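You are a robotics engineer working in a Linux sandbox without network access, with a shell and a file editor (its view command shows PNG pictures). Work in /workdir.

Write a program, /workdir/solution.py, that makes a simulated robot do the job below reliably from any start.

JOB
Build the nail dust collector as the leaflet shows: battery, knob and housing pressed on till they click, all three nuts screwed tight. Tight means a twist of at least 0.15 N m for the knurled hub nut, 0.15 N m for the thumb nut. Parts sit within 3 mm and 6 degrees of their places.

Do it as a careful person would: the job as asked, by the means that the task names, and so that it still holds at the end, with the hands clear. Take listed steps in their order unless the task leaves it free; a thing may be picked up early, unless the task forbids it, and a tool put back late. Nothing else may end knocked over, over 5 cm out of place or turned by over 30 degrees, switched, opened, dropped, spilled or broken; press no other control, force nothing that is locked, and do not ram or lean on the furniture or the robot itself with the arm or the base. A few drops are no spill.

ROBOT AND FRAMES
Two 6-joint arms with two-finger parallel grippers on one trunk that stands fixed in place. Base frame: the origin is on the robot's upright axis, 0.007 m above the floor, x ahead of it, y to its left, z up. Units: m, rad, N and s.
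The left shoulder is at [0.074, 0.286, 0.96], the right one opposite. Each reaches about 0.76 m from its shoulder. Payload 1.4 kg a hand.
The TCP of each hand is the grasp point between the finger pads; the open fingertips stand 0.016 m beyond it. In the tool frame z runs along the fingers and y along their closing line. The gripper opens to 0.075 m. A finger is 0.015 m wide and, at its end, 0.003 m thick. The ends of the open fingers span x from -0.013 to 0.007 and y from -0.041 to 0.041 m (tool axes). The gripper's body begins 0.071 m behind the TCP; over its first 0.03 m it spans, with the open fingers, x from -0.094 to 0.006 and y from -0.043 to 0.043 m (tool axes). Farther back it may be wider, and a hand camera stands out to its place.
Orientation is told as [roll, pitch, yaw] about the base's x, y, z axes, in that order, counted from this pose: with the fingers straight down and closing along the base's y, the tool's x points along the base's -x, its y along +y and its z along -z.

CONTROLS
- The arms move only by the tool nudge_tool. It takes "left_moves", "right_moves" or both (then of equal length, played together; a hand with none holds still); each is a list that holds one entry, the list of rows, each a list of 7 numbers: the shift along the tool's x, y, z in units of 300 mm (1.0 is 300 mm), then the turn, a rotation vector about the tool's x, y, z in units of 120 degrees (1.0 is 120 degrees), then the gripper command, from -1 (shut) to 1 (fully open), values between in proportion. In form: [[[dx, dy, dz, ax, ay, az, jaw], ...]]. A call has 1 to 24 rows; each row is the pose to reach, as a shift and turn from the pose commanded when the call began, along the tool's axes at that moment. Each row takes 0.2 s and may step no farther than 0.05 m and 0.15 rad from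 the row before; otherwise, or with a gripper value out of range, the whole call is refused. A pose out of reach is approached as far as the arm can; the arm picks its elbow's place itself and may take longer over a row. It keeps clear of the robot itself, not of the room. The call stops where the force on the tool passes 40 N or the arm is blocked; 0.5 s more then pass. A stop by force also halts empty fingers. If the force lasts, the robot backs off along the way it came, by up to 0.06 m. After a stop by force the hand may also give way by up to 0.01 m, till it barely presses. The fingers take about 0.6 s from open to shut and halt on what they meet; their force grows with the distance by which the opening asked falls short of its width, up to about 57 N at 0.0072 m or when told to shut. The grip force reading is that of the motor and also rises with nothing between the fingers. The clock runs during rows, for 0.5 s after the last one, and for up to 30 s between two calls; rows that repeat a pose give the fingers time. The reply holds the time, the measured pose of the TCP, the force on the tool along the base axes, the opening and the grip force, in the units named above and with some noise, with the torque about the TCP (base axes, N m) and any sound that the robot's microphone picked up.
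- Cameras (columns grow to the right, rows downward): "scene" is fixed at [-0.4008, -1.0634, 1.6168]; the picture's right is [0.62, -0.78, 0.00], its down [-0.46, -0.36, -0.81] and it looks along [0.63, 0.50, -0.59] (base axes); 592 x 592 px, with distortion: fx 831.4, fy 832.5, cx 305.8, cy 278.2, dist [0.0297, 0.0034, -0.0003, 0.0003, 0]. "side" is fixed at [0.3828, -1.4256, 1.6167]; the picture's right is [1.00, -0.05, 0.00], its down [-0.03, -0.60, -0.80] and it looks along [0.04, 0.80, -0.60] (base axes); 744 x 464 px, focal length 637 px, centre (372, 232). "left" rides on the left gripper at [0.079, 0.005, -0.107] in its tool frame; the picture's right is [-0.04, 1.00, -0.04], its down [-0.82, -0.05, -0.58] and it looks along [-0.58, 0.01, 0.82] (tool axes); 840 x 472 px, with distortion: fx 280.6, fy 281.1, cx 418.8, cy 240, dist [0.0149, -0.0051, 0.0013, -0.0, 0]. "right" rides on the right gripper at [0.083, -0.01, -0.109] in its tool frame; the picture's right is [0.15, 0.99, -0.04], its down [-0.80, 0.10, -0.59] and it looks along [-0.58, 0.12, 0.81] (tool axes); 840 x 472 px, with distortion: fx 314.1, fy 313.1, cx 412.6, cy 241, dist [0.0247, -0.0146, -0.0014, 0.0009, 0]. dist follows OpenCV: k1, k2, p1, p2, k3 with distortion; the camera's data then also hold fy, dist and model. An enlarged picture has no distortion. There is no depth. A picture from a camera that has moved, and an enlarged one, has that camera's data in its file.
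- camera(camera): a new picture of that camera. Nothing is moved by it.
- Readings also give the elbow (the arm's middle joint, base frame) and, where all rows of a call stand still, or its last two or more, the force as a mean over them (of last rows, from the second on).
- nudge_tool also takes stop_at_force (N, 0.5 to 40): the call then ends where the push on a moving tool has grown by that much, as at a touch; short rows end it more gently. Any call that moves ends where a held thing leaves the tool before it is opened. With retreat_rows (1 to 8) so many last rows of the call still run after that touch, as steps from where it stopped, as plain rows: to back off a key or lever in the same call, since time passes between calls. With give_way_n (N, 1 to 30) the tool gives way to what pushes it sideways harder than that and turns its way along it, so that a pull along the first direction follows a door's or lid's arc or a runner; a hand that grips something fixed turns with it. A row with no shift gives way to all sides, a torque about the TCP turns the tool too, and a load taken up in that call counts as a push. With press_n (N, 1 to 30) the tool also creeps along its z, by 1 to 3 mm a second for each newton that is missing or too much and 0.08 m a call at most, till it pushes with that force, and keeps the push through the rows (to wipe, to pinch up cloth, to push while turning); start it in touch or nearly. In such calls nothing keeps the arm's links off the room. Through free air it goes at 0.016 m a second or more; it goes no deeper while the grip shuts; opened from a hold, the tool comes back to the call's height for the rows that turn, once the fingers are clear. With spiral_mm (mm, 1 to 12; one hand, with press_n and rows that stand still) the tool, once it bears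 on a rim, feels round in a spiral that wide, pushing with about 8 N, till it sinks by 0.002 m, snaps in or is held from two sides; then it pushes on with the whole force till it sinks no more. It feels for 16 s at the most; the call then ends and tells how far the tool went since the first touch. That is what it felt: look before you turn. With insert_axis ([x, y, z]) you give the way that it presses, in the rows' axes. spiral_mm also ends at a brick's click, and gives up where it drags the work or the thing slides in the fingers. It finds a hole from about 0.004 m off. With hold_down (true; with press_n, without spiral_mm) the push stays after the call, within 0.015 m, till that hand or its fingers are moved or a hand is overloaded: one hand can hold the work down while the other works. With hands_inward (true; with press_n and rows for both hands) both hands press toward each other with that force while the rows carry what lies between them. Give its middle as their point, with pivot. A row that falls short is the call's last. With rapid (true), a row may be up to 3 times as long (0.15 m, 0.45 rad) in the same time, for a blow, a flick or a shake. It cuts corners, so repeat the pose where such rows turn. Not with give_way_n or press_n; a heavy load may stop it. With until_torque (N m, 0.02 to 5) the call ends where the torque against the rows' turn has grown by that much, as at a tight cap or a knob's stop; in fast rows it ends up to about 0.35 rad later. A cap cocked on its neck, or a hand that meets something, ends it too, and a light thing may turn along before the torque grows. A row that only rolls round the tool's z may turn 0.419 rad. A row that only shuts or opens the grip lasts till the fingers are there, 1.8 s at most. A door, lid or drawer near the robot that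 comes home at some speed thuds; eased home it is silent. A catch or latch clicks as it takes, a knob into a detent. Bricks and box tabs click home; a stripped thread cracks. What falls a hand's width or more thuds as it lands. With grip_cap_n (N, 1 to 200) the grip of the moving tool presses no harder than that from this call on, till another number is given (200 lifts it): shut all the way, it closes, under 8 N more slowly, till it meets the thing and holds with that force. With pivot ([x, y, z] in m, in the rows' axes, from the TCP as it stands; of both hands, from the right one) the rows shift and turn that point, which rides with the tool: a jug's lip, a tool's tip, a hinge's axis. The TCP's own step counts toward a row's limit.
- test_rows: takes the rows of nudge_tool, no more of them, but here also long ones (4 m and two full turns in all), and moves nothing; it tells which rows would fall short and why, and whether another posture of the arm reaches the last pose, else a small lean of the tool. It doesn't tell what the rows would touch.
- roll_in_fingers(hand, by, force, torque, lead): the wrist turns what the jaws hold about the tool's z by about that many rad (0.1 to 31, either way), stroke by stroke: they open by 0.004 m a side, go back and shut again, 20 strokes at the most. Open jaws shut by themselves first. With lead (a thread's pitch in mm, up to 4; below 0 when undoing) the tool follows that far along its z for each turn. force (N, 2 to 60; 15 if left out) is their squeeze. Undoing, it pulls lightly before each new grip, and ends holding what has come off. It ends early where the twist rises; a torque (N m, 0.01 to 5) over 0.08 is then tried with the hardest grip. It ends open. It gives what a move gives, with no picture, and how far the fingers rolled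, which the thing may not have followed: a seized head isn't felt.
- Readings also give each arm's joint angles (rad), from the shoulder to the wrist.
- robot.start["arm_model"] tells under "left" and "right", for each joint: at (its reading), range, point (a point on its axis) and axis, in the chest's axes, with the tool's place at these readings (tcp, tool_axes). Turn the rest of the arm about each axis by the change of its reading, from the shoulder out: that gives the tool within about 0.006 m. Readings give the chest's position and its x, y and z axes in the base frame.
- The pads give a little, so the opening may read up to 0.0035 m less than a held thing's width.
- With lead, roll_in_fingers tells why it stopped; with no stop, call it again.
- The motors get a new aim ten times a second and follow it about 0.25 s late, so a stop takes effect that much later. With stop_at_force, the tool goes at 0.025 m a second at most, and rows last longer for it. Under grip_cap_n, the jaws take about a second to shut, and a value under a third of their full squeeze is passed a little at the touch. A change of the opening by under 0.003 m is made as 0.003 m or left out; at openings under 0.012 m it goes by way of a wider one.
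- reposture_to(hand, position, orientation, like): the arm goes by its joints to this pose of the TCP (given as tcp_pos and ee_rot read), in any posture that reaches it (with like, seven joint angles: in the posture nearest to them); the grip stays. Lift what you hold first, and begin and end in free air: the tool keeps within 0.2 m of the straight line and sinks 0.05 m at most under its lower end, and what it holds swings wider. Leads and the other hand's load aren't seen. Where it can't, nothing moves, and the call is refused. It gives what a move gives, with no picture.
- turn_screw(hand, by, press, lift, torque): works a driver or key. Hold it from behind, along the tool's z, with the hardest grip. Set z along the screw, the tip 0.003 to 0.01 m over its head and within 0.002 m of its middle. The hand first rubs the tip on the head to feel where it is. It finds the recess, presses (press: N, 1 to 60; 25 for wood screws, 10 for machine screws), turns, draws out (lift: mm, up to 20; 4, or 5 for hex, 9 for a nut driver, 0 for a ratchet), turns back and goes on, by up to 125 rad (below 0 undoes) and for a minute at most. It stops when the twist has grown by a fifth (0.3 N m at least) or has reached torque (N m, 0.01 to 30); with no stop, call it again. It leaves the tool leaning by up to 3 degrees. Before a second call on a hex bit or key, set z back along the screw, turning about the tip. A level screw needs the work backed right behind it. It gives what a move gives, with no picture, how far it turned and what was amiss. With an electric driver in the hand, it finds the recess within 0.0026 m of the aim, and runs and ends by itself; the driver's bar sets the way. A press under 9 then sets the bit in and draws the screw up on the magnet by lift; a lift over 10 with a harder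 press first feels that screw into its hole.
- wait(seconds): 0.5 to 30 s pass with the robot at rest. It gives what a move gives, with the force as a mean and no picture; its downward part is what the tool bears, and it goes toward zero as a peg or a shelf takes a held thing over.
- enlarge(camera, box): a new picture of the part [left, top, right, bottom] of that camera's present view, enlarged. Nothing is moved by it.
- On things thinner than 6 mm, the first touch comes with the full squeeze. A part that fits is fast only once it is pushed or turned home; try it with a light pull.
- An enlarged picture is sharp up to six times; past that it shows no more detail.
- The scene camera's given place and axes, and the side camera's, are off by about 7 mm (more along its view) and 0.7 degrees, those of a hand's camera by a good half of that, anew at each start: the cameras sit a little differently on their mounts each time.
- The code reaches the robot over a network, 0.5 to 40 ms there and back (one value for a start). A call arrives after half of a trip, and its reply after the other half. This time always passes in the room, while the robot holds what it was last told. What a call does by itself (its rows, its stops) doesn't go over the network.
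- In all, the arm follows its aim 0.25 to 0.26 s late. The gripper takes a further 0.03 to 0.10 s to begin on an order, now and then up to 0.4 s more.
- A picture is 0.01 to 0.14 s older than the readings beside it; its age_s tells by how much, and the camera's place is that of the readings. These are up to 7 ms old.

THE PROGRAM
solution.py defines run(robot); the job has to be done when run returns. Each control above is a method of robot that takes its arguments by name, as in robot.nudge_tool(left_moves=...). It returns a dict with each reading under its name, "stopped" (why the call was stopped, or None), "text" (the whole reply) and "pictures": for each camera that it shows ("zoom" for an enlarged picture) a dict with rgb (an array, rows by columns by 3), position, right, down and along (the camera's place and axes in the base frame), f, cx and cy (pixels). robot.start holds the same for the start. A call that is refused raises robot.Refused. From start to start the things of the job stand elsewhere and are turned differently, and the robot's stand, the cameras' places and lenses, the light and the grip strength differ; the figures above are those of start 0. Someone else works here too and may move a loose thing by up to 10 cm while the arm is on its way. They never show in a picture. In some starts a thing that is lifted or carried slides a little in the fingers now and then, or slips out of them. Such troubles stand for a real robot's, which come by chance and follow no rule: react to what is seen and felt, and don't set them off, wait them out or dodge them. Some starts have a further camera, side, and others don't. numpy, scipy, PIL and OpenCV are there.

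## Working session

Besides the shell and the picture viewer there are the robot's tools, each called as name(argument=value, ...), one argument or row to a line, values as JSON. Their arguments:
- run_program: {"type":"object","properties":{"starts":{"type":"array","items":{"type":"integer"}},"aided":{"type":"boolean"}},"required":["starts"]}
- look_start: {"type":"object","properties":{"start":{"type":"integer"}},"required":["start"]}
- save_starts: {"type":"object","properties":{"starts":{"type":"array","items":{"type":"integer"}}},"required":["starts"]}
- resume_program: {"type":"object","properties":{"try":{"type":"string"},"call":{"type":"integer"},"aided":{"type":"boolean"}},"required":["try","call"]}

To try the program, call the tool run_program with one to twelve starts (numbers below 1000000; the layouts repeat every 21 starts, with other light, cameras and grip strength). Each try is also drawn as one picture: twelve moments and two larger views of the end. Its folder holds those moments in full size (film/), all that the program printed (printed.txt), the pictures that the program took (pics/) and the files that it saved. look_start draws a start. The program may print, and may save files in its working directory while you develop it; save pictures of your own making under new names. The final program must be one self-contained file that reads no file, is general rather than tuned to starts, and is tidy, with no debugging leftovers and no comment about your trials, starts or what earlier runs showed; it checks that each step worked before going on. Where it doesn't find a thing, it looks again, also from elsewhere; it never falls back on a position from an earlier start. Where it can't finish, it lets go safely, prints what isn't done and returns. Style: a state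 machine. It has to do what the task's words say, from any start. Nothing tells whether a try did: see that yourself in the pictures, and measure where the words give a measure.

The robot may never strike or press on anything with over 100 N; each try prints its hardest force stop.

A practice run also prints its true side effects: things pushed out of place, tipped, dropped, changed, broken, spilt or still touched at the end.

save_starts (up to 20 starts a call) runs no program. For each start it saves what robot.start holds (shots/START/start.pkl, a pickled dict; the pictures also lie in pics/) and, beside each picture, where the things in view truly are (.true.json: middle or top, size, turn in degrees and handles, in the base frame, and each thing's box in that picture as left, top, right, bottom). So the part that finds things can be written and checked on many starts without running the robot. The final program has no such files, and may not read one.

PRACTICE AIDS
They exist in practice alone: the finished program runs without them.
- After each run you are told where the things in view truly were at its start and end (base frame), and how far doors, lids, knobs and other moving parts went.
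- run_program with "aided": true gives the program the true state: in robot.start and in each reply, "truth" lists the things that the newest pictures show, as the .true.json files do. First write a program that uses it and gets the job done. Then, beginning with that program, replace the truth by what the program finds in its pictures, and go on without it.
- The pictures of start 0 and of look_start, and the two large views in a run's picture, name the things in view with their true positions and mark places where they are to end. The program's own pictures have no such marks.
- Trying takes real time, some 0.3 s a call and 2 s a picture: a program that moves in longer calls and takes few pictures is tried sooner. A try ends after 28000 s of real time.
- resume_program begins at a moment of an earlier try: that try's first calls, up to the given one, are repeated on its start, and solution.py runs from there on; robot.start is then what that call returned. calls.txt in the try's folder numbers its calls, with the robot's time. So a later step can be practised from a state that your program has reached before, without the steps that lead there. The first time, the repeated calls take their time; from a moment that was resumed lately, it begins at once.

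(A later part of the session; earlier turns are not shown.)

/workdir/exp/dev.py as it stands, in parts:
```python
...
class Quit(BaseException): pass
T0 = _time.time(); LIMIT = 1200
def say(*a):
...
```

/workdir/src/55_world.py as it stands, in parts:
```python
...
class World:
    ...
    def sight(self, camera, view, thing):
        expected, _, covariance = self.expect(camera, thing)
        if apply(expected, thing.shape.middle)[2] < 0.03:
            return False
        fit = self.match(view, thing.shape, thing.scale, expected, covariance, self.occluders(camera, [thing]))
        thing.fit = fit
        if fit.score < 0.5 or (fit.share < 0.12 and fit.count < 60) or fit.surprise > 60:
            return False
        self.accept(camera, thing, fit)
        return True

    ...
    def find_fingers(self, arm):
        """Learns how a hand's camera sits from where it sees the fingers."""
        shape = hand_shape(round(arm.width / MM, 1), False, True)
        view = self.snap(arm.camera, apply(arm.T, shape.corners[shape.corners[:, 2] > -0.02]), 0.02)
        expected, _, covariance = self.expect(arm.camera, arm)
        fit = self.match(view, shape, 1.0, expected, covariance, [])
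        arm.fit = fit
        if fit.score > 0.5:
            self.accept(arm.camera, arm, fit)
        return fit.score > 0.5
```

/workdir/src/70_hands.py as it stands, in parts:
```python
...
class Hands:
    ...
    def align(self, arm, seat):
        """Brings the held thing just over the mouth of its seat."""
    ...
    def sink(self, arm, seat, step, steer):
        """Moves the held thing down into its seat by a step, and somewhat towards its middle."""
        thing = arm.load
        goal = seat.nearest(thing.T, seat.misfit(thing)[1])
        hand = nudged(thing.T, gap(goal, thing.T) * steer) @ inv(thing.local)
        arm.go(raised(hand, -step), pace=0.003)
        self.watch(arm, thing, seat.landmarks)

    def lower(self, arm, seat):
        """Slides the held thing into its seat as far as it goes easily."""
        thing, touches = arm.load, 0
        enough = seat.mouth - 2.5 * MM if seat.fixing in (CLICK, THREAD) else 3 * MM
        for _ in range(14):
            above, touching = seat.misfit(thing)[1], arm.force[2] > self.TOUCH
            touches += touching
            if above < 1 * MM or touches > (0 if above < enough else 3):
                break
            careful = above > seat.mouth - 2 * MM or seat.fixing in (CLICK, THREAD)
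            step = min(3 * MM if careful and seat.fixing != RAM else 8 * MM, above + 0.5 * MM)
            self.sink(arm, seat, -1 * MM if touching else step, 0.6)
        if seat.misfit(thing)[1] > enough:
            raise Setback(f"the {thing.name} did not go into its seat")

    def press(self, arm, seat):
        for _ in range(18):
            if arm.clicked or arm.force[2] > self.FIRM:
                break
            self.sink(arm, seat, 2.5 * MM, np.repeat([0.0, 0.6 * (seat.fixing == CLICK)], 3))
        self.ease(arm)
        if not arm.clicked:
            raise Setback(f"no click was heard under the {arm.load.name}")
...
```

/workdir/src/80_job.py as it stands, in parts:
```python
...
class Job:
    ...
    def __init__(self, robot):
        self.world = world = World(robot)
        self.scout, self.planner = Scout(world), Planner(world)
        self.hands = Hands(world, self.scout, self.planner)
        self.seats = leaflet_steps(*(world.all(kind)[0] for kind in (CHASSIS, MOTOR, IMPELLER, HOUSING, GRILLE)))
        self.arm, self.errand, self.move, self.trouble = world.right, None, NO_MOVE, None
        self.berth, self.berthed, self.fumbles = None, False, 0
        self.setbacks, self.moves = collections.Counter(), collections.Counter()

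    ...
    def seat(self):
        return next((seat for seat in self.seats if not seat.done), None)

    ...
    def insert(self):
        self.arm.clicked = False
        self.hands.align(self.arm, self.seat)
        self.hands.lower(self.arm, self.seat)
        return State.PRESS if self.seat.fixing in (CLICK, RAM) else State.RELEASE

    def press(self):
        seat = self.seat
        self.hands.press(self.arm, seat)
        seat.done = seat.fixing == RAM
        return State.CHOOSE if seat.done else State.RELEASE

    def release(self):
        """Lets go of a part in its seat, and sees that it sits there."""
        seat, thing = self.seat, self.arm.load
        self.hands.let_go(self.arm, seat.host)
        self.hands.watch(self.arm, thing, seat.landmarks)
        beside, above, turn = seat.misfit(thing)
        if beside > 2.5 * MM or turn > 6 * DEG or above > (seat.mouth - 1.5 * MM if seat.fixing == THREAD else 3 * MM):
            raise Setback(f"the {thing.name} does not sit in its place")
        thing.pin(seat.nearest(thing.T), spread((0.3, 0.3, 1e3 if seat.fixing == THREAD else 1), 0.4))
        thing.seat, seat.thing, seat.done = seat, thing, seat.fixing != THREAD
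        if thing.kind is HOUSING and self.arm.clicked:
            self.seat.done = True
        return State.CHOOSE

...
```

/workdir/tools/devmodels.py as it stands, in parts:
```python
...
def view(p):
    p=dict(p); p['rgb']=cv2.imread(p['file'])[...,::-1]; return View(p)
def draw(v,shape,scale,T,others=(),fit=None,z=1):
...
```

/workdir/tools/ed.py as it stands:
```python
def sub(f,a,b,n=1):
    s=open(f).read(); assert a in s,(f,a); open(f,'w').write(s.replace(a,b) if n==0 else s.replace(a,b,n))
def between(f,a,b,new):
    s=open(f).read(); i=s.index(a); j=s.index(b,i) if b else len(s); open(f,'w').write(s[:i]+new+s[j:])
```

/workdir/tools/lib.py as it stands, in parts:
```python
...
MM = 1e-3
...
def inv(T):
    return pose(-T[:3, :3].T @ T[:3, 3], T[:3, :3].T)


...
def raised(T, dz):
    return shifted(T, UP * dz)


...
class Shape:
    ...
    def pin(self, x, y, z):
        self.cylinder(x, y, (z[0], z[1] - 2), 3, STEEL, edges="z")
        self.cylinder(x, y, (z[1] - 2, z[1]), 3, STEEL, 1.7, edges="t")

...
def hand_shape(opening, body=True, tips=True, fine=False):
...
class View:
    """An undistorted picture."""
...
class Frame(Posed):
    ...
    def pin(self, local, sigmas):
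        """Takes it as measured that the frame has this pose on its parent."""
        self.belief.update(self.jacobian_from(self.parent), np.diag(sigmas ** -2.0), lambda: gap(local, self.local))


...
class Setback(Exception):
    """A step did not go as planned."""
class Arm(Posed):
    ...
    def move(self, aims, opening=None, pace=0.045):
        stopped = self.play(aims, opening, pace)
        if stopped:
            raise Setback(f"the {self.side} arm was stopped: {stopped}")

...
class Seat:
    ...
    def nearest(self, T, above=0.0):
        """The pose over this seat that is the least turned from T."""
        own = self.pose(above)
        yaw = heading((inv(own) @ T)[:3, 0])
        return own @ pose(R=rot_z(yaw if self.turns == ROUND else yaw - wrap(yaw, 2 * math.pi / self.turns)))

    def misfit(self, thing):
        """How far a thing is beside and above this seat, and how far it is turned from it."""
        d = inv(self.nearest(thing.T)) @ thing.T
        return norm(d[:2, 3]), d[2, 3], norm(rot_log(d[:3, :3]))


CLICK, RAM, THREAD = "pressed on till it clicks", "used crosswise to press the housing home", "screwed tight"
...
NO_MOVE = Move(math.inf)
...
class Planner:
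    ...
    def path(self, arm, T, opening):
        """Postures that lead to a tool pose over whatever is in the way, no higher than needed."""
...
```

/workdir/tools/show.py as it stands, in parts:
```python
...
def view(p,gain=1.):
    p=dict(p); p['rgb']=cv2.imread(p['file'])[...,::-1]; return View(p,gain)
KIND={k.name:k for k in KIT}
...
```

```bash
cd /workdir && ls runs && df -h . | tail -1 && cut -c1-190 runs/015_start132/my.txt | head -190
```

```text
011_start25
011_start29
011_start33
011_start34
011_start40
011_start46
011_start54
012_start33
012_start40
012_start54
012_start75
012_start82
012_start96
013_start105
013_start106
013_start107
013_start108
013_start109
013_start110
013_start111
013_start112
013_start113
013_start118
013_start122
014_start114
014_start115
014_start116
014_start117
014_start119
014_start120
014_start121
014_start123
014_start124
014_start125
015_start128
015_start130
015_start132
015_start139
/dev/vda        252G  3.4G   78G   5% /
[0 p0 0s] STATE survey knob
[1 p0 2s]      mv r 7 F [-0.2, -0.5, 0.4] M [-0.01, 0.0, -0.02] w 75.0 0.1 z 1.0394
[2 p0 4s]      mv l 7 F [0.6, -0.4, 1.8] M [-0.02, -0.02, -0.01] w 75.0 0.2 z 1.0394
[9 p7 4s]     exam left impeller ok 0.79 sh 0.71 [708.9  33.9 756.6] err [ 44.5 -13.  -14.6] tilt 2/0
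[9 p7 4s]     sight l impeller ok 0.77 sh 0.71 su 1 [-9.9 -3.6  9.8  0.1 -0.3 -0.8] err [ 61.4 -14.9 -16.2] tilt 2/0
[9 p7 4s]     sight r impeller ok 0.78 sh 0.71 su 5 [-7.2 -6.  -7.4 -6.1 33.3 84.4] err [ 35.4  -0.2 -11.9] tilt 2/0
[9 p7 4s]     sight s impeller ok 0.90 sh 0.75 su 4 [-40.1  -6.6   8.3   6.5 -19.8  21.5] err [ 12.4  -0.3 -15.2] tilt 0/0
[9 p7 4s]     sight s impeller ok 0.79 sh 0.73 su 1 [-18.5 -14.6  -1.3   8.3  -8.4  -1.2] err [ 12.9   1.3 -14. ] tilt 1/0
[10 p8 4s]     exam right grille ok 0.83 sh 0.87 [ 569.6 -504.1  734.1] err [  8.8  -9.8 -10. ] tilt 0/0
[10 p8 4s]     sight l grille ok 0.67 sh 0.60 su 3 [  0.7   5.6   0.9 -15.1   9.7  -4.3] err [ 5.5 -6.9 -8.3] tilt 0/0
[10 p8 4s]     sight r grille ok 0.65 sh 0.87 su 2 [-1.   0.2  0.6  0.2  0.5 -0.3] err [ 7.6 -7.6 -8. ] tilt 0/0
[10 p8 4s]     sight s grille ok 0.88 sh 0.89 su 1 [-1.9 -2.5  5.4  2.8  2.4  1.4] err [ 4.2 -5.5 -7.7] tilt 0/0
[10 p8 4s]     sight s grille ok 0.68 sh 0.91 su 1 [-2.6  1.5  2.  -0.   0.2  5. ] err [ 3.  -4.9 -7.5] tilt 0/0
[11 p9 4s]     exam left filter ok 0.89 sh 0.76 [ 567.9 -309.1  785.3] err [ 4.4 -5.4 -8. ] tilt 1/0
[11 p9 4s]     sight l filter ok 0.77 sh 0.76 su 0 [-0.3 -0.1 -0.  -0.3 -0.1 -0. ] err [ 4.7 -5.5 -8. ] tilt 1/0
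[11 p9 4s]     sight r filter ok 0.78 sh 0.53 su 1 [-0.   0.5 -0.9  2.2  1.2  0.4] err [ 4.9 -4.5 -6.8] tilt 1/0
[11 p9 4s]     sight s filter ok 0.77 sh 0.80 su 2 [-0.2  0.6  0.2  2.3 -2.   2.1] err [ 5.  -4.6 -7.9] tilt 1/0
[11 p9 4s]     sight s filter ok 0.63 sh 0.48 su 0 [-0.2  0.3  0.1 -0.3 -0.2  1.1] err [ 4.9 -4.7 -8.1] tilt 1/0
[12 p10 4s]     exam right motor ok 0.82 sh 0.76 [523.9  44.3 775.4] err [ 7.9  1.6 -8.7] tilt 0/0
[12 p10 4s]     sight l motor ok 0.85 sh 0.52 su 2 [ 2.3 -1.6 -1.4 -0.7 -4.  -3. ] err [ 5.6  0.1 -7.1] tilt 0/0
[12 p10 4s]     sight r motor ok 0.78 sh 0.79 su 0 [-0.   0.1  0.1  0.  -0.3 -0. ] err [ 5.6  0.2 -7.1] tilt 0/0
[12 p10 4s]     sight s motor ok 0.64 sh 0.92 su 1 [-0.5  0.6  0.3 -1.5  1.  -1.8] err [ 6.1  0.2 -6.6] tilt 0/0
[12 p10 4s]     sight s motor NO 0.35 sh 0.90 su 0 [0. 0. 0. 0. 0. 0.] err [ 6.1  0.2 -6.6] tilt 0/0
[13 p11 4s]     exam right chassis ok 0.71 sh 0.83 [ 527.9 -134.1  774.8] err [ 3.6 -1.6 -3.9] tilt 1/0
[13 p11 4s]     sight l chassis ok 0.85 sh 0.56 su 1 [-1.1  0.6  1.4 -1.  -1.9  0.9] err [ 4.9 -1.  -5.1] tilt 1/0
[13 p11 4s]     sight r chassis ok 0.77 sh 0.83 su 1 [-0.2  0.  -0.  -0.1  1.1  0.2] err [ 5.  -1.1 -5.1] tilt 1/0
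[13 p11 4s]     sight s chassis ok 0.76 sh 0.87 su 1 [ 0.1 -0.2  0.2  1.5 -1.2 -0.4] err [ 4.9 -1.  -5.5] tilt 1/0
[13 p11 4s]     sight s chassis NO 0.35 sh 0.43 su 2 [0. 0. 0. 0. 0. 0.] err [ 4.9 -1.  -5.5] tilt 1/0
[14 p12 4s]     exam left leaflet NO 0.53 sh 0.75 [524.7 202.6 781.1] 
[15 p13 4s]     exam right leaflet NO 0.55 sh 0.65 [ 624.9 -214.1  906.5] 
[16 p14 4s]     exam scene leaflet ok 0.97 sh 1.00 [ 810.2 -174.4  902.3] tilt 2
[17 p15 4s]     exam side housing ok 0.78 sh 0.88 [682.6 188.9 803. ] err [ 4.1 -0.7 -4.1] tilt 0/0
[17 p15 4s]     sight l housing ok 0.51 sh 0.89 su 1 [-1.1  1.4 -1.2 -0.7  2.4  2.1] err [ 6.   0.3 -2.3] tilt 0/0
[17 p15 4s]     sight r housing NO 0.47 sh 0.45 su 1 [0. 0. 0. 0. 0. 0.] err [ 6.   0.3 -2.3] tilt 0/0
[17 p15 4s]     sight s housing ok 0.57 sh 0.90 su 1 [-0.2  0.3  0.5 -0.9  0.2 -2.4] err [ 5.7  0.1 -2.7] tilt 0/0
[17 p15 4s]     sight s housing NO 0.49 sh 0.88 su 0 [0. 0. 0. 0. 0. 0.] err [ 5.7  0.1 -2.7] tilt 0/0
[18 p16 4s]     exam right battery ok 0.78 sh 0.86 [ 381.7 -342.6  759.5] err [ 3.6 -2.1 -7. ] tilt 90/90
[19 p17 4s]     exam right knob ok 0.73 sh 0.87 [ 398.4 -126.9  759.2] err [-5.2 -8.9  6.6] tilt 1/0
[20 p18 4s]     exam right hub nut ok 0.91 sh 1.00 [ 402.  -584.   758.1] err [-0.  -2.9 -1.2] tilt 1/0
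[21 p19 4s]     exam left damper ok 0.94 sh 1.00 [379.1 166.3 756.1] err [ 2.3  1.2 -7.1] tilt 1/0
[22 p20 4s]     exam right damper ok 0.91 sh 1.00 [382.4 -58.7 755.5] err [ 4.3  2.8 -9.2] tilt 2/0
[23 p21 4s]     exam left damper ok 0.94 sh 1.00 [371.1  56.3 756.1] err [ 1.4  0.2 -7.9] tilt 1/0
[24 p22 4s]     exam left damper ok 0.95 sh 1.00 [526.1 158.5 754.5] err [ 4.9  0.4 -8.9] tilt 1/0
[25 p23 4s]     exam right thumb nut ok 0.88 sh 1.00 [ 424.  -207.1  756.3] err [-1.1 -1.6 -3.9] tilt 2/0
[26 p24 4s]     exam right thumb nut ok 0.83 sh 1.00 [ 455.8 -372.4  756.8] err [-3.  -0.8 -2.7] tilt 0/0
[27 p24 20s]      mv r 13 F [-2.5, -0.5, -0.2] M [0.01, 0.0, 0.04] w 75.0 0.0 z 0.9284
[29 p26 20s]     sight r chassis ok 0.70 sh 0.78 su 4 [ 5.6  4.  -4.6 -9.1  0.9  4.8] err [-1.7 -2.3 -4.8] tilt 0/0
[30 p26 24s]      mv r 13 F [-0.5, 0.1, -0.7] M [0.01, -0.01, 0.01] w 75.0 0.1 z 0.8793
[32 p28 24s]     sight r chassis ok 0.73 sh 0.74 su 3 [ 1.   3.8 -0.1 -8.3  0.7  3.8] err [-2.4 -2.9 -4.3] tilt 0/0
[33 p28 26s]      mv r 8 F [-1.3, -0.3, -0.5] M [0.03, -0.02, 0.01] w 75.0 0.1 z 0.8899
[35 p30 26s]     sight r chassis ok 0.71 sh 0.82 su 2 [ 0.1  2.9  0.  -4.7  0.3 -1.8] err [-2.6 -2.9 -4.6] tilt 1/0
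[36 p30 29s]      mv r 14 F [1.8, 0.2, 0.9] M [-0.01, -0.02, -0.02] w 75.0 0.1 z 1.0415
[40 p34 29s]     sight l impeller ok 0.78 sh 0.71 su 7 [-1.2 -0.2 -0.1  0.2 -0.4 -0.3] err [-0.4 -1.6 -6.3] tilt 0/0
[40 p34 29s]     sight r impeller ok 0.81 sh 0.71 su 1 [-3.  -2.3  2.9  4.1 -0.7  3. ] err [-0.5 -1.9 -7. ] tilt 0/0
[40 p34 29s]     sight s impeller ok 0.89 sh 0.75 su 2 [ 0.5 -0.1  0.5  0.6 -0.   0. ] err [ 0.1 -1.8 -7.2] tilt 0/0
[40 p34 29s]     sight s impeller ok 0.79 sh 0.73 su 0 [ 0.1 -0.2  0.1  1.  -0.  -0.5] err [ 0.2 -1.8 -7. ] tilt 0/0
[40 p34 29s]     sight l grille ok 0.66 sh 0.60 su 1 [ 0.2  0.  -0.1 -3.3  0.9  0.6] err [-1.4 -5.6 -4.3] tilt 1/0
[40 p34 29s]     sight r grille ok 0.64 sh 0.87 su 1 [-1.7  0.9 -0.5  0.1 -2.7 -2.8] err [-1.1 -6.  -4.1] tilt 1/0
[40 p34 29s]     sight s grille ok 0.87 sh 0.89 su 0 [ 0.1  0.1  0.9  0.7  0.2 -0.1] err [-1.1 -5.8 -4.2] tilt 1/0
[40 p34 29s]     sight s grille ok 0.68 sh 0.91 su 0 [-0.1 -0.  -0.   0.   0.1 -0.2] err [-1.2 -5.8 -4.2] tilt 1/0
[40 p34 29s]     sight l filter ok 0.81 sh 0.76 su 0 [ 0.1 -0.1  0.   0.4 -0.6 -0.1] err [ 0.6 -6.5 -5.1] tilt 0/0
[40 p34 29s]     sight r filter ok 0.77 sh 0.58 su 1 [0.3 0.2 0.2 0.8 0.1 0.2] err [ 0.7 -6.5 -5.1] tilt 0/0
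[40 p34 29s]     sight s filter ok 0.77 sh 0.80 su 1 [-0.1  0.1 -0.2  0.6 -0.6  0.7] err [ 0.7 -6.5 -5.3] tilt 0/0
[40 p34 29s]     sight s filter ok 0.63 sh 0.48 su 0 [-0.1  0.1 -0.1  0.3  0.1 -0. ] err [ 0.7 -6.6 -5.2] tilt 0/0
[40 p34 29s]     sight l motor ok 0.85 sh 0.52 su 1 [ 0.2 -0.1  0.3  0.1 -0.9 -0.2] err [ 0.8 -2.6 -6.6] tilt 0/0
[40 p34 29s]     sight r motor ok 0.79 sh 0.50 su 1 [ 0.5  0.1 -0.2  0.3  1.3  0.1] err [ 1.  -2.7 -6.6] tilt 0/0
[40 p34 29s]     sight s motor ok 0.63 sh 0.92 su 1 [-0.   0.2  0.  -0.4  0.3 -0.2] err [ 1.  -2.8 -6.6] tilt 0/0
[40 p34 29s]     sight s motor NO 0.36 sh 0.90 su 0 [0. 0. 0. 0. 0. 0.] err [ 1.  -2.8 -6.6] tilt 0/0
[40 p34 29s]     sight l chassis ok 0.86 sh 0.56 su 1 [ 0.1  0.1  0.1  0.1 -1.   0.2] err [ 0.6 -4.4 -4.4] tilt 0/0
[40 p34 29s]     sight r chassis ok 0.78 sh 0.83 su 0 [ 0.2 -0.1  0.   0.5  0.1 -0.1] err [ 0.5 -4.3 -4.4] tilt 0/0
[40 p34 29s]     sight s chassis ok 0.76 sh 0.87 su 1 [ 0.  -0.1  0.1  0.2 -0.2 -0. ] err [ 0.5 -4.3 -4.4] tilt 0/0
[40 p34 29s]     sight s chassis NO 0.35 sh 0.44 su 0 [0. 0. 0. 0. 0. 0.] err [ 0.5 -4.3 -4.4] tilt 0/0
[40 p34 29s]     sight l housing ok 0.54 sh 0.89 su 0 [ 0.2  0.2 -0.4 -0.1  0.3  0.4] err [ 2.8 -1.7 -4.4] tilt 1/0
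[40 p34 29s]     sight r housing NO 0.40 sh 0.16 su 2 [0. 0. 0. 0. 0. 0.] err [ 2.8 -1.7 -4.4] tilt 1/0
[40 p34 29s]     sight s housing ok 0.57 sh 0.90 su 0 [-0.1  0.   0.1  0.2 -0.  -1.3] err [ 2.7 -1.7 -4.4] tilt 1/0
[40 p34 29s]     sight s housing NO 0.49 sh 0.88 su 0 [0. 0. 0. 0. 0. 0.] err [ 2.7 -1.7 -4.4] tilt 1/0
[40 p34 29s] STATE choose knob scale 0.937 cpu 16 real 61
[40 p34 29s] STATE approach knob knob right cost 0.4 seat r 0.38 tilt 7 w 21
[41 p34 35s]      mv r 15 F [-2.3, -0.8, 0.0] M [0.01, 0.0, -0.01] w 37.0 0.1 z 0.841
[42 p35 35s]     exam right knob ok 0.78 sh 0.98 [ 400.5 -124.9  756.2] err [-0.5 -2.9 -1.4] tilt 0/0
[43 p35 36s]      mv r 5 F [-0.6, -1.1, 1.7] M [-0.03, 0.01, 0.03] w 37.0 0.1 z 0.802
[44 p36 36s]     sight r knob ok 0.76 sh 0.94 su 1 [ 1.4  2.1 -0.2  3.4  6.4 55.6] err [-1.7 -1.4 -1.2] tilt 0/0
[44 p36 36s] STATE grasp knob
[45 p36 38s]      mv r 6 F [-0.2, -0.1, 0.7] M [0.01, 0.04, 0.01] w 37.0 0.0 z 0.7716
[46 p37 38s]     sight r knob ok 0.73 sh 0.87 su 1 [ 0.6  0.1 -0.  -4.2  1.5 -5.1] err [-2.  -1.5 -1.1] tilt 1/0
[47 p37 39s]      mv r 3 F [0.8, 0.2, -0.4] M [-0.02, 0.03, 0.04] w 37.0 0.0 z 0.7671
[48 p37 40s]      mv r 1 F [-0.8, -0.4, -0.1] M [-0.02, 0.0, 0.0] w 19.1 51.9 z 0.7677
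[49 p37 42s]      mv r 3 F [2.9, 1.2, -1.5] M [0.0, 0.03, -0.01] w 19.1 52.3 z 0.7963
[50 p38 42s]     sight r knob ok 0.86 sh 0.63 su 0 [ -0.4   0.2  -0.  -12.2  -3.9   1.6] err [-2.  -1.7 -0.4] tilt 1/0
[50 p38 42s] STATE carry knob knob right cost 0.6 seat r 0.38 tilt 6 w 19
[51 p38 43s]      mv r 6 F [-2.2, -1.1, -0.8] M [-0.01, -0.01, -0.04] w 19.2 51.6 z 0.8274
[51 p38 43s] STATE insert knob
[52 p39 43s]     sight r knob ok 0.89 sh 0.63 su 0 [-0.1 -0.   0.   1.5 -0.7 -0.1] err [-1.4 -2.7 -1.6] tilt 0/1
[52 p39 43s]     sight r chassis ok 0.56 sh 0.60 su 3 [ 0.5  1.   0.2 -3.3 -2.2  4.2] err [-0.5 -1.4  0.5] tilt 0/0
[52 p39 43s]    fit [ 0.8 -3.2 28.2 -7.  -3.2 -0. ] lag [0.  1.3 0.9] F [-2.2 -1.1 -0.8]
[53 p39 45s]      mv r 4 F [2.7, 2.0, -1.4] M [0.0, 0.02, -0.02] w 19.2 52.0 z 0.8116
[54 p40 45s]     sight r knob ok 0.87 sh 0.63 su 0 [ 0.   0.   0.  -0.1  1.8  0. ] err [-2.1 -2.6  0.5] tilt 0/1
[54 p40 45s]     sight r chassis NO 0.49 sh 0.60 su 2 [0. 0. 0. 0. 0. 0.] err [-0.5 -1.5  0.5] tilt 0/0
[55 p41 45s]     sight r knob ok 0.89 sh 0.63 su 0 [-0.   0.  -0.   0.   0.2 -0. ] err [-2.3 -2.   0.3] tilt 0/1
[55 p41 45s]     sight r chassis ok 0.58 sh 0.61 su 1 [-0.3  0.8 -0.7 -4.1 -7.9 -2. ] err [-2.6 -2.1  0.6] tilt 0/0
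[55 p41 45s]    fit [-0.3  0.3 12.1 -2.4  7.8 -0. ] lag [0.5 1.1 0.4] F [ 2.7  2.  -1.4]
[56 p41 46s]      mv r 4 F [-0.7, -0.6, 1.5] M [-0.01, 0.01, 0.06] w 19.2 51.9 z 0.8099
[57 p42 46s]     sight r knob ok 0.87 sh 0.63 su 0 [ 0.  -0.  -0.   0.4  0.3 -0.1] err [-4.1 -2.1  0.7] tilt 0/1
[57 p42 46s]     sight r chassis NO 0.49 sh 0.60 su 1 [0. 0. 0. 0. 0. 0.] err [-2.6 -2.1  0.6] tilt 0/0
[58 p43 46s]     sight r knob ok 0.88 sh 0.63 su 0 [-0.   0.   0.   0.2 -0.1 -0. ] err [-4.  -2.1  0.7] tilt 0/1
[58 p43 46s]     sight r chassis ok 0.57 sh 0.62 su 0 [-0.2  0.7  0.3  0.1 -2.7  0.7] err [-3.4 -1.6  0.6] tilt 0/0
[58 p43 46s]    fit [ 0.8  0.6 11.  -3.6  7.9 -0. ] lag [-0.1 -0.  -1.1] F [-0.7 -0.6  1.5]
[59 p43 48s]      mv r 4 F [1.8, 0.8, 5.5] M [0.0, 0.04, -0.02] w 19.2 51.8 z 0.8083
[60 p44 48s]     sight r knob ok 0.86 sh 0.63 su 0 [ 0.  -0.  -0.  -0.1  0.7  0. ] err [-3.8 -2.6  0.5] tilt 0/1
[60 p44 48s]     sight r chassis ok 0.53 sh 0.59 su 1 [ 0.2 -0.4 -0.3 -1.   2.2 -4.9] err [-2.8 -2.   0.6] tilt 0/0
[60 p44 48s]    fit [ 1.6  1.   8.8  3.  -7.7  0. ] lag [-0.6  0.5 -2.5] F [1.8 0.8 5.5]
[61 p44 50s]      mv r 4 F [0.8, 0.0, 7.1] M [0.0, 0.01, -0.03] w 19.2 52.5 z 0.8076
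[62 p45 50s]     sight r knob ok 0.88 sh 0.63 su 0 [ 0.  -0.  -0.   0.   0.6 -0. ] err [-3.3 -2.7 -0.6] tilt 0/1
[62 p45 50s]     sight r chassis ok 0.54 sh 0.59 su 1 [ 0.7 -0.   0.2  0.3  3.  -1. ] err [-2.6 -1.9  0.6] tilt 0/0
[62 p45 50s]    fit [ 1.8  1.2  8.3  2.4 -6.5  0. ] lag [-1.3  0.1 -4.8] F [0.8 0.  7.1]
[63 p45 51s]      mv r 3 F [-1.5, 0.1, 5.7] M [-0.06, 0.03, 0.01] w 19.2 52.1 z 0.8077
[64 p46 51s]     sight r knob ok 0.88 sh 0.63 su 0 [ 0.  -0.  -0.   0.1  0.5 -0. ] err [-2.6 -2.4 -0.4] tilt 1/1
[64 p46 51s]     sight r chassis ok 0.54 sh 0.59 su 0 [-0.1  0.1  0.  -0.   0.8 -0.1] err [-2.4 -1.8  0.6] tilt 0/0
[64 p46 51s]    fit [ 1.7  1.1  8.4  2.7 -7.7  0. ] lag [-2.3 -0.6 -3.9] F [-1.5  0.1  5.7]
[65 p46 52s]      mv r 4 F [1.1, 0.3, 11.5] M [-0.03, -0.02, 0.0] w 19.2 51.9 z 0.8074
[66 p47 52s]     sight r knob ok 0.87 sh 0.63 su 0 [ 0.   0.  -0.  -0.2  0.2  0. ] err [-2.6 -3.  -0.8] tilt 1/1
[66 p47 52s]     sight r chassis ok 0.54 sh 0.59 su 1 [ 0.5 -0.5  0.3  0.2  2.4  1. ] err [-2.  -2.   0.5] tilt 0/0
[66 p47 52s]    fit [ 1.7  1.1  8.2  4.6 -9.4  0. ] lag [-3.1 -0.5 -6.5] F [ 1.1  0.3 11.5]
[67 p47 54s]      mv r 3 F [1.8, 0.7, 10.3] M [-0.02, 0.0, 0.01] w 19.2 51.7 z 0.8075
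[68 p48 54s]     sight r knob ok 0.87 sh 0.63 su 0 [ 0.  -0.  -0.   0.1  0.4 -0. ] err [-2.1 -2.9 -0.5] tilt 1/1
[68 p48 54s]     sight r chassis ok 0.53 sh 0.59 su 0 [-0.  -0.3  0.  -0.2  0.4  0.7] err [-1.8 -2.2  0.5] tilt 0/0
[68 p48 54s]    fit [  1.6   1.1   8.3   4.6 -10.3   0. ] lag [-4.1 -0.8 -5.6] F [ 1.8  0.7 10.3]
[69 p48 55s]      mv r 3 F [-0.1, 0.6, 6.1] M [-0.05, -0.02, 0.01] w 19.2 52.5 z 0.8078
[70 p49 55s]     sight r knob ok 0.87 sh 0.63 su 0 [ 0.  -0.  -0.   0.1  0.3 -0. ] err [-1.9 -3.  -0.1] tilt 0/1
[70 p49 55s]     sight r chassis ok 0.53 sh 0.59 su 1 [-0.3 -0.2 -0.2 -0.3 -0.4  1.3] err [-1.6 -2.4  0.5] tilt 0/0
[70 p49 55s]    fit [ 1.5  1.   8.5  3.3 -5.4  0. ] lag [-5.2 -1.3 -5. ] F [-0.1  0.6  6.1]
[70 p49 55s] SETBACK insert the knob did not go into its seat
[70 p49 55s] STATE recover knob
[71 p49 56s]      mv r 0 F [-0.2, 0.8, 6.0] M [0.01, -0.04, 0.03] w 19.2 51.3 z 0.8078
[72 p49 57s]      mv r 5 F [-0.9, 0.1, -0.8] M [-0.02, -0.01, -0.01] w 19.2 51.8 z 0.8356
[72 p49 57s] STATE choose knob scale 0.935 cpu 18 real 108
[72 p49 57s] STATE carry knob knob right cost 0.5 seat r 0.44 tilt 6 w 19
[73 p49 58s]      mv r 3 F [-0.8, 0.2, 0.1] M [-0.02, 0.0, 0.0] w 19.2 51.8 z 0.83
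[73 p49 58s] STATE insert knob
[74 p50 58s]     sight r knob ok 0.88 sh 0.63 su 0 [-0.2  0.   0.2 -0.9 -2.4  0.2] err [-1.9 -1.5 -0.3] tilt 0/1
[74 p50 58s]     sight r chassis ok 0.56 sh 0.59 su 3 [-1.7  1.6  0.1 -1.4 -4.   8.8] err [-1.6 -1.5  0.7] tilt 0/0
[74 p50 58s]    fit [ 0.2 -0.7 30.8 -2.   2.4 -0. ] lag [-0.2 -0.6 -1. ] F [-0.8  0.2  0.1]
[75 p50 60s]      mv r 4 F [-0.4, -0.6, 0.3] M [0.03, 0.02, -0.01] w 19.2 51.5 z 0.8121
[76 p51 60s]     sight r knob ok 0.87 sh 0.63 su 0 [ 0.1 -0.  -0.   0.5  1.3 -0.1] err [-2.2 -1.5  0.3] tilt 0/1
[76 p51 60s]     sight r chassis NO 0.48 sh 0.61 su 3 [0. 0. 0. 0. 0. 0.] err [-1.6 -1.5  0.7] tilt 0/0
[77 p52 60s]     sight r knob ok 0.89 sh 0.63 su 0 [ 0.   0.  -0.  -0.1  0.5  0. ] err [-2.3 -1.5  0.3] tilt 0/1
[77 p52 60s]     sight r chassis ok 0.58 sh 0.62 su 1 [-1.1  0.7 -0.3 -0.3 -8.2  0. ] err [-3.2 -1.4  0.7] tilt 0/0
[77 p52 60s]    fit [ 0.2 -0.6 13.1 -4.5  8.2 -0. ] lag [-0.5 -0.3 -2.2] F [-0.4 -0.6  0.3]
[78 p52 62s]      mv r 3 F [2.3, 1.0, -0.4] M [-0.05, 0.04, 0.04] w 19.2 52.2 z 0.8094
[79 p53 62s]     sight r knob ok 0.87 sh 0.63 su 0 [ 0.  -0.  -0.   0.4  0.7 -0.1] err [-3.3 -2.7  1.2] tilt 0/1
[79 p53 62s]     sight r chassis ok 0.52 sh 0.60 su 4 [-0.2  0.1 -0.7 -1.5  0.7 -5.3] err [-2.8 -1.2  0.8] tilt 0/0
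[79 p53 62s]    fit [-0.3  0.1  9.1  3.1  1.4  0. ] lag [0.  0.  0.1] F [ 2.3  1.  -0.4]
[80 p53 63s]      mv r 3 F [-0.1, -0.2, -0.1] M [0.0, 0.01, 0.02] w 19.2 52.5 z 0.8098
[81 p54 63s]     sight r knob ok 0.87 sh 0.63 su 0 [ 0.  -0.  -0.   0.1  0.3 -0. ] err [-2.5 -3.1  0.2] tilt 0/1
[81 p54 63s]     sight r chassis ok 0.54 sh 0.60 su 2 [ 0.2 -0.6 -0.2  0.   1.2 -0.3] err [-2.4 -1.7  0.8] tilt 0/0
[81 p54 63s]    fit [ 0.   0.3  9.5  4.  -1.1  0. ] lag [-0.2  0.5  1.4] F [-0.1 -0.2 -0.1]
[82 p54 64s]      mv r 3 F [-1.2, 0.1, -0.8] M [0.02, -0.01, 0.01] w 19.2 52.4 z 0.8126
[83 p55 64s]     sight r knob ok 0.86 sh 0.63 su 0 [-0.   0.   0.  -0.2  0.   0. ] err [-2.5 -2.  -0.2] tilt 0/1
[83 p55 64s]     sight r chassis NO 0.48 sh 0.61 su 5 [0. 0. 0. 0. 0. 0.] err [-2.4 -1.7  0.8] tilt 0/0
[84 p56 64s]     sight r knob ok 0.88 sh 0.63 su 0 [-0.   0.  -0.  -0.2  0.1  0. ] err [-2.5 -2.  -0.2] tilt 0/1
[84 p56 64s]     sight r chassis ok 0.57 sh 0.62 su 1 [-1.3  1.1  0.5  0.  -5.6  5.6] err [-3.3 -0.9  0.8] tilt 0/0
[84 p56 64s]    fit [-0.5 -0.4 13.1 -4.5  3.7 -0. ] lag [ 0.1 -0.5  0.2] F [-1.2  0.1 -0.8]
[85 p56 66s]      mv r 4 F [-1.3, -0.6, -0.3] M [0.01, 0.01, -0.01] w 19.2 52.1 z 0.8106
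[86 p57 66s]     sight r knob ok 0.87 sh 0.63 su 0 [ 0.  -0.  -0.   0.1 -0.1 -0. ] err [-4.4 -2.7  0.7] tilt 0/1
[86 p57 66s]     sight r chassis NO 0.48 sh 0.60 su 2 [0. 0. 0. 0. 0. 0.] err [-3.3 -0.9  0.8] tilt 0/0
[87 p58 66s]     sight r knob ok 0.89 sh 0.63 su 0 [-0.   0.  -0.  -0.1  0.2  0. ] err [-4.4 -2.7  0.7] tilt 0/1
[87 p58 66s]     sight r chassis ok 0.57 sh 0.61 su 0 [-0.1 -0.3  0.4 -0.1 -2.4  1.5] err [-3.8 -1.4  0.8] tilt 0/0
[87 p58 66s]    fit [-0.1 -0.3 11.8 -6.   6.1  0. ] lag [ 0.1 -0.1 -1. ] F [-1.3 -0.6 -0.3]
[88 p58 67s]      mv r 4 F [0.8, 0.3, 0.1] M [-0.03, 0.0, -0.02] w 19.2 52.0 z 0.8073
[89 p59 67s]     sight r knob ok 0.87 sh 0.63 su 0 [ 0.  -0.  -0.   0.   0.1 -0. ] err [-3.5 -3.   1.4] tilt 0/1
[89 p59 67s]     sight r chassis ok 0.54 sh 0.57 su 3 [-0.3 -0.2 -0.6 -1.3  0.9 -5.3] err [-3.2 -1.4  0.9] tilt 0/0
[89 p59 67s]    fit [-0.2  0.1  7.3  0.9 -3.6  0. ] lag [ 0.6  0.6 -0.3] F [0.8 0.3 0.1]
[90 p59 69s]      mv r 4 F [-0.7, -1.0, 1.5] M [-0.05, 0.0, 0.03] w 19.2 51.7 z 0.8046
[91 p60 69s]     sight r knob ok 0.86 sh 0.63 su 0 [ 0.   0.  -0.   0.1  0.2 -0. ] err [-2.8 -2.1  0.3] tilt 0/1
[91 p60 69s]     sight r chassis ok 0.53 sh 0.57 su 1 [ 0.   0.1 -0.2 -0.5  1.5 -0.5] err [-2.8 -1.3  0.9] tilt 0/0
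[91 p60 69s]    fit [ 0.  -0.   4.6  0.7 -6.9 -0. ] lag [ 0.8  0.7 -0.8] F [-0.7 -1.   1.5]
[92 p60 70s]      mv r 3 F [-1.6, 0.2, -0.3] M [-0.01, -0.01, -0.01] w 19.2 52.0 z 0.8017
[93 p61 70s]     sight r knob ok 0.87 sh 0.63 su 0 [-0.  -0.   0.   0.1 -0.2 -0. ] err [-2.3 -2.2  0.5] tilt 1/1
[93 p61 70s]     sight r chassis ok 0.54 sh 0.56 su 1 [ 0.  -0.1 -0.1 -0.4  0.7  0.9] err [-2.4 -1.4  1. ] tilt 0/0
[93 p61 70s]    fit [ 0.  -0.1  1.8  0.9 -7.8 -0. ] lag [ 0.8  1.  -1.2] F [-1.6  0.2 -0.3]
[94 p61 71s]      mv r 3 F [-2.5, -0.2, 2.1] M [-0.03, 0.01, 0.01] w 19.2 52.1 z 0.8004
[95 p62 71s]     sight r knob ok 0.83 sh 0.63 su 0 [ 0.  -0.  -0.   0.3  0.5 -0.1] err [-2.  -2.  -0.1] tilt 0/1
[95 p62 71s]     sight r chassis ok 0.53 sh 0.56 su 0 [ 0.1  0.1 -0.  -0.3  0.8 -0.1] err [-2.3 -1.3  1. ] tilt 0/0
[95 p62 71s]    fit [ 0.1 -0.   0.3 -3.5  2.  -0. ] lag [ 0.6  0.9 -1.9] F [-2.5 -0.2  2.1]
[95 p62 71s] STATE press knob
[96 p62 73s]      mv r 3 F [2.4, 0.2, 8.8] M [0.01, 0.04, -0.02] w 19.2 51.8 z 0.8
[97 p63 73s]     sight r knob ok 0.82 sh 0.63 su 0 [-0.   0.   0.  -0.4 -0.2  0.1] err [-1.9 -1.9 -0.6] tilt 0/1
[97 p63 73s]     sight r chassis ok 0.53 sh 0.56 su 0 [ 0.2  0.1  0.1 -0.9  1.3  1.3] err [-2.1 -1.3  0.9] tilt 0/0
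[97 p63 73s]    fit [ 0.2  0.1 -0.1 -1.1 -2.3 -0. ] lag [ 0.7  0.8 -4. ] F [2.4 0.2 8.8]
[98 p63 74s]      mv r 3 F [-2.0, -1.0, 8.7] M [0.0, -0.01, -0.02] w 19.2 52.0 z 0.7991
```

```bash
cd /workdir && python - <<'E'
import sys; sys.path.insert(0,'tools')
from ed import *
sub('src/55_world.py','hand_shape(round(arm.width / MM, 1), False, True)','hand_shape(round(arm.width / MM, 1), body=False, fine=True)')
sub('src/80_job.py','thing.pin(seat.nearest(thing.T), spread','thing.pin(inv(seat.host.T) @ seat.nearest(thing.T), spread')
sub('tools/show.py','return View(p,gain)','return View(p)')
E
./b exp/dev.py; export OMP_NUM_THREADS=1; python tools/show.py 015_start132 2 840 40 41 44 44r; sed -n 190,215p runs/015_start132/my.txt | cut -c1-170; rm -rf runs/011_* 
```

```text
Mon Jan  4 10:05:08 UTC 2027
[98 p63 74s]      mv r 3 F [-2.0, -1.0, 8.7] M [0.0, -0.01, -0.02] w 19.2 52.0 z 0.7991
[99 p64 74s]     sight r knob ok 0.82 sh 0.63 su 0 [ 0.  -0.  -0.   0.2  0.5 -0. ] err [-1.7 -2.3 -1.1] tilt 0/1
[99 p64 74s]     sight r chassis ok 0.52 sh 0.56 su 1 [ 0.6 -0.3  0.4 -0.   2.1  0.6] err [-2.  -1.5  0.9] tilt 0/0
[99 p64 74s]    fit [ 0.3  0.1 -0.3 -0.9 -2.1 -0. ] lag [ 0.8  1.2 -5.8] F [-2.  -1.   8.7]
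[100 p64 75s]      mv r 3 F [-2.4, 0.0, 12.5] M [0.01, -0.03, 0.0] w 19.2 52.1 z 0.7983
[101 p65 75s]     sight r knob ok 0.81 sh 0.63 su 0 [-0.  -0.  -0.   0.1 -0.  -0. ] err [-1.8 -2.  -1.6] tilt 0/1
[101 p65 75s]     sight r chassis ok 0.53 sh 0.56 su 2 [ 0.7  0.2  0.5 -0.5  2.5  0.2] err [-2.  -1.4  0.9] tilt 0/0
[101 p65 75s]    fit [ 0.4  0.2 -0.7 -1.9  1.3 -0. ] lag [ 1.2  1.2 -7.5] F [-2.4  0.  12.5]
[102 p65 76s]      mv r 3 F [0.6, 0.0, 16.2] M [0.0, 0.08, -0.05] w 19.1 52.0 z 0.7973
[102 p65 76s]    CALL nudge_tool | None {'heard': 'snap'}
[103 p66 76s]     sight r knob ok 0.85 sh 0.63 su 0 [ 0.   0.   0.   0.2  0.6 -0. ] err [-1.4 -1.9 -1.4] tilt 0/1
[103 p66 76s]     sight r chassis ok 0.54 sh 0.56 su 2 [0.2 0.  0.5 0.2 1.6 0.6] err [-1.7 -1.3  0.9] tilt 0/0
[103 p66 76s]    fit [ 0.3  0.1 -1.5 -1.9  1.7 -0. ] lag [ 1.3  1.2 -8.8] F [ 0.6  0.  16.2]
[104 p66 77s]      mv r 2 F [-1.0, 0.2, 6.9] M [0.01, 0.08, -0.07] w 19.1 52.1 z 0.7985
[105 p66 78s]      mv r 1 F [-2.9, -1.3, 4.7] M [-0.07, 0.07, -0.08] w 19.1 51.8 z 0.7987
[106 p66 79s]      mv r 1 F [-4.1, -0.9, 1.3] M [-0.08, 0.04, -0.07] w 19.2 52.1 z 0.7989
[106 p66 79s] STATE release knob
[107 p66 80s]      mv r 3 F [-2.6, -1.0, 0.7] M [-0.08, 0.01, -0.02] w 29.2 0.0 z 0.7984
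[108 p66 81s]      mv r 4 F [0.0, 0.8, -0.7] M [-0.05, -0.03, -0.02] w 29.2 0.1 z 0.8214
[109 p66 82s]      mv r 1 F [0.5, -0.4, -0.5] M [-0.04, -0.02, -0.01] w 29.2 0.0 z 0.8213
[110 p67 82s]     sight r knob ok 0.76 sh 0.90 su 1 [ 1.1  0.9 -1.8 -7.9 16.1  0.4] err [-1.1 -1.8  1.6] tilt 1/0
[110 p67 82s]     sight r chassis ok 0.57 sh 0.57 su 3 [-1.8 -0.1 -1.3 -1.1 -4.5  7.1] err [-1.4 -1.5  0.6] tilt 0/0
[110 p67 82s]    fit [-0.8 -0.5 -0.1 -2.6 16.5 -0. ] lag [-0.8  0.7  1.3] F [ 0.5 -0.4 -0.5]
[110 p67 82s] STATE choose battery scale 2.090 cpu 21 real 163
[110 p67 82s] SETBACK choose no battery is in sight and in reach
[110 p67 82s] STATE recover battery
```

View /tmp/m.png

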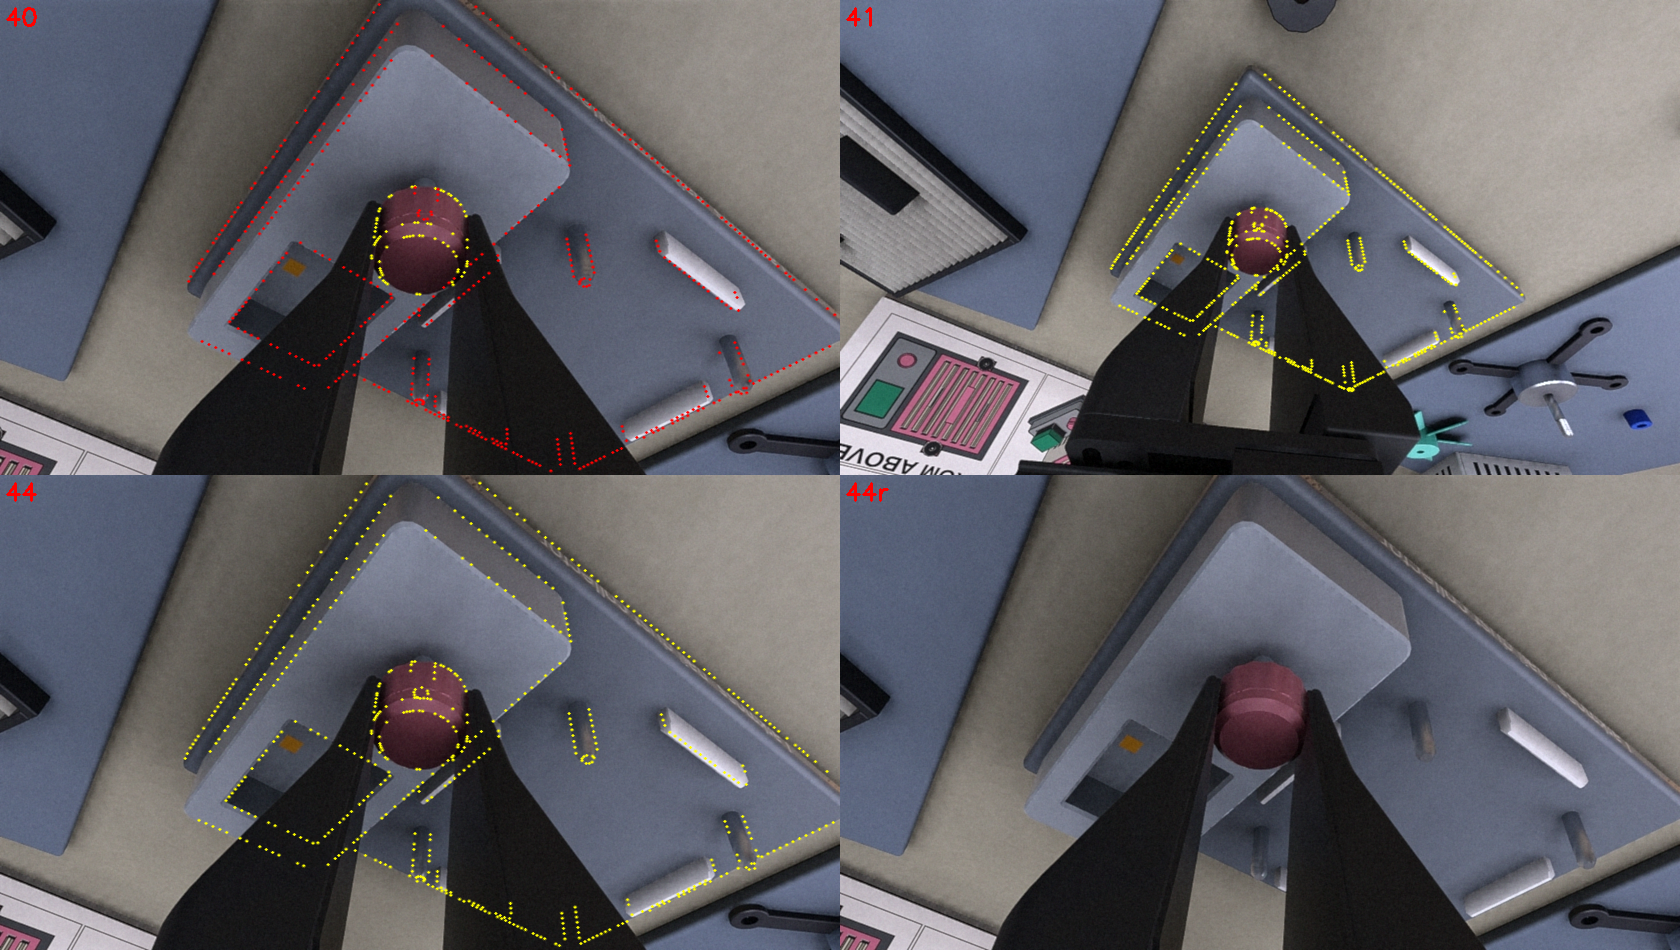

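```bash
cd /workdir && python - <<'E'
import sys; sys.path.insert(0,'tools')
from ed import *
sub('src/55_world.py','if fit.score < 0.5 or (fit.share','if fit.score < (0.5 if thing.kind.small else 0.4) or (fit.share')
between('src/70_hands.py','    def lower(self','    def press(self','''    def lower(self, arm, seat):
        """Slides the held thing into its seat as far as it goes easily."""
        thing, touches, rim = arm.load, 0, seat.mouth - 2.5 * MM
        enough = rim if seat.fixing in (CLICK, THREAD) else 3 * MM
        self.align(arm, seat)
        for _ in range(24):
            above, touching = seat.misfit(thing)[1], arm.force[2] > self.TOUCH
            touches += touching
            if above < 1 * MM or touches > (0 if above < enough and touching else 4):
                break
            if touching:
                arm.aim = raised(arm.reading, 1 * MM)
                self.sink(arm, seat, -2 * MM, 0.0 if above > rim else 0.6)
                if above > rim:
                    self.align(arm, seat)
            else:
                careful = seat.fixing != RAM and (above > rim or seat.fixing)
                self.sink(arm, seat, min(3 * MM if careful else 8 * MM, above + 0.5 * MM), 0.6)
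        if seat.misfit(thing)[1] > enough:
            raise Setback(f"the {thing.name} did not go into its seat")

''')
sub('src/70_hands.py','''                arm.aim = raised(arm.reading, 1 * MM)
                self.sink(arm, seat, -2 * MM, 0.0 if above > rim else 0.6)
                if above > rim:
                    self.align(arm, seat)
''','''                arm.move([raised(arm.reading, 2 * MM)] * 2)
                if above > rim:
                    self.align(arm, seat)
                else:
                    self.sink(arm, seat, 0.0, 0.6)
''')
sub('src/80_job.py','''        self.hands.align(self.arm, self.seat)
''','')
sub('src/80_job.py','''        self.berth, self.berthed, self.fumbles = None, False, 0''','''        self.berth, self.berthed, self.fumbles, self.picked = None, False, 0, NO_MOVE''')
sub('exp/dev.py','LIMIT = 1200','LIMIT = 3000')
E
./b exp/dev.py; rm -f STOP
```

```text
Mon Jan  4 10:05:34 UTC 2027
```

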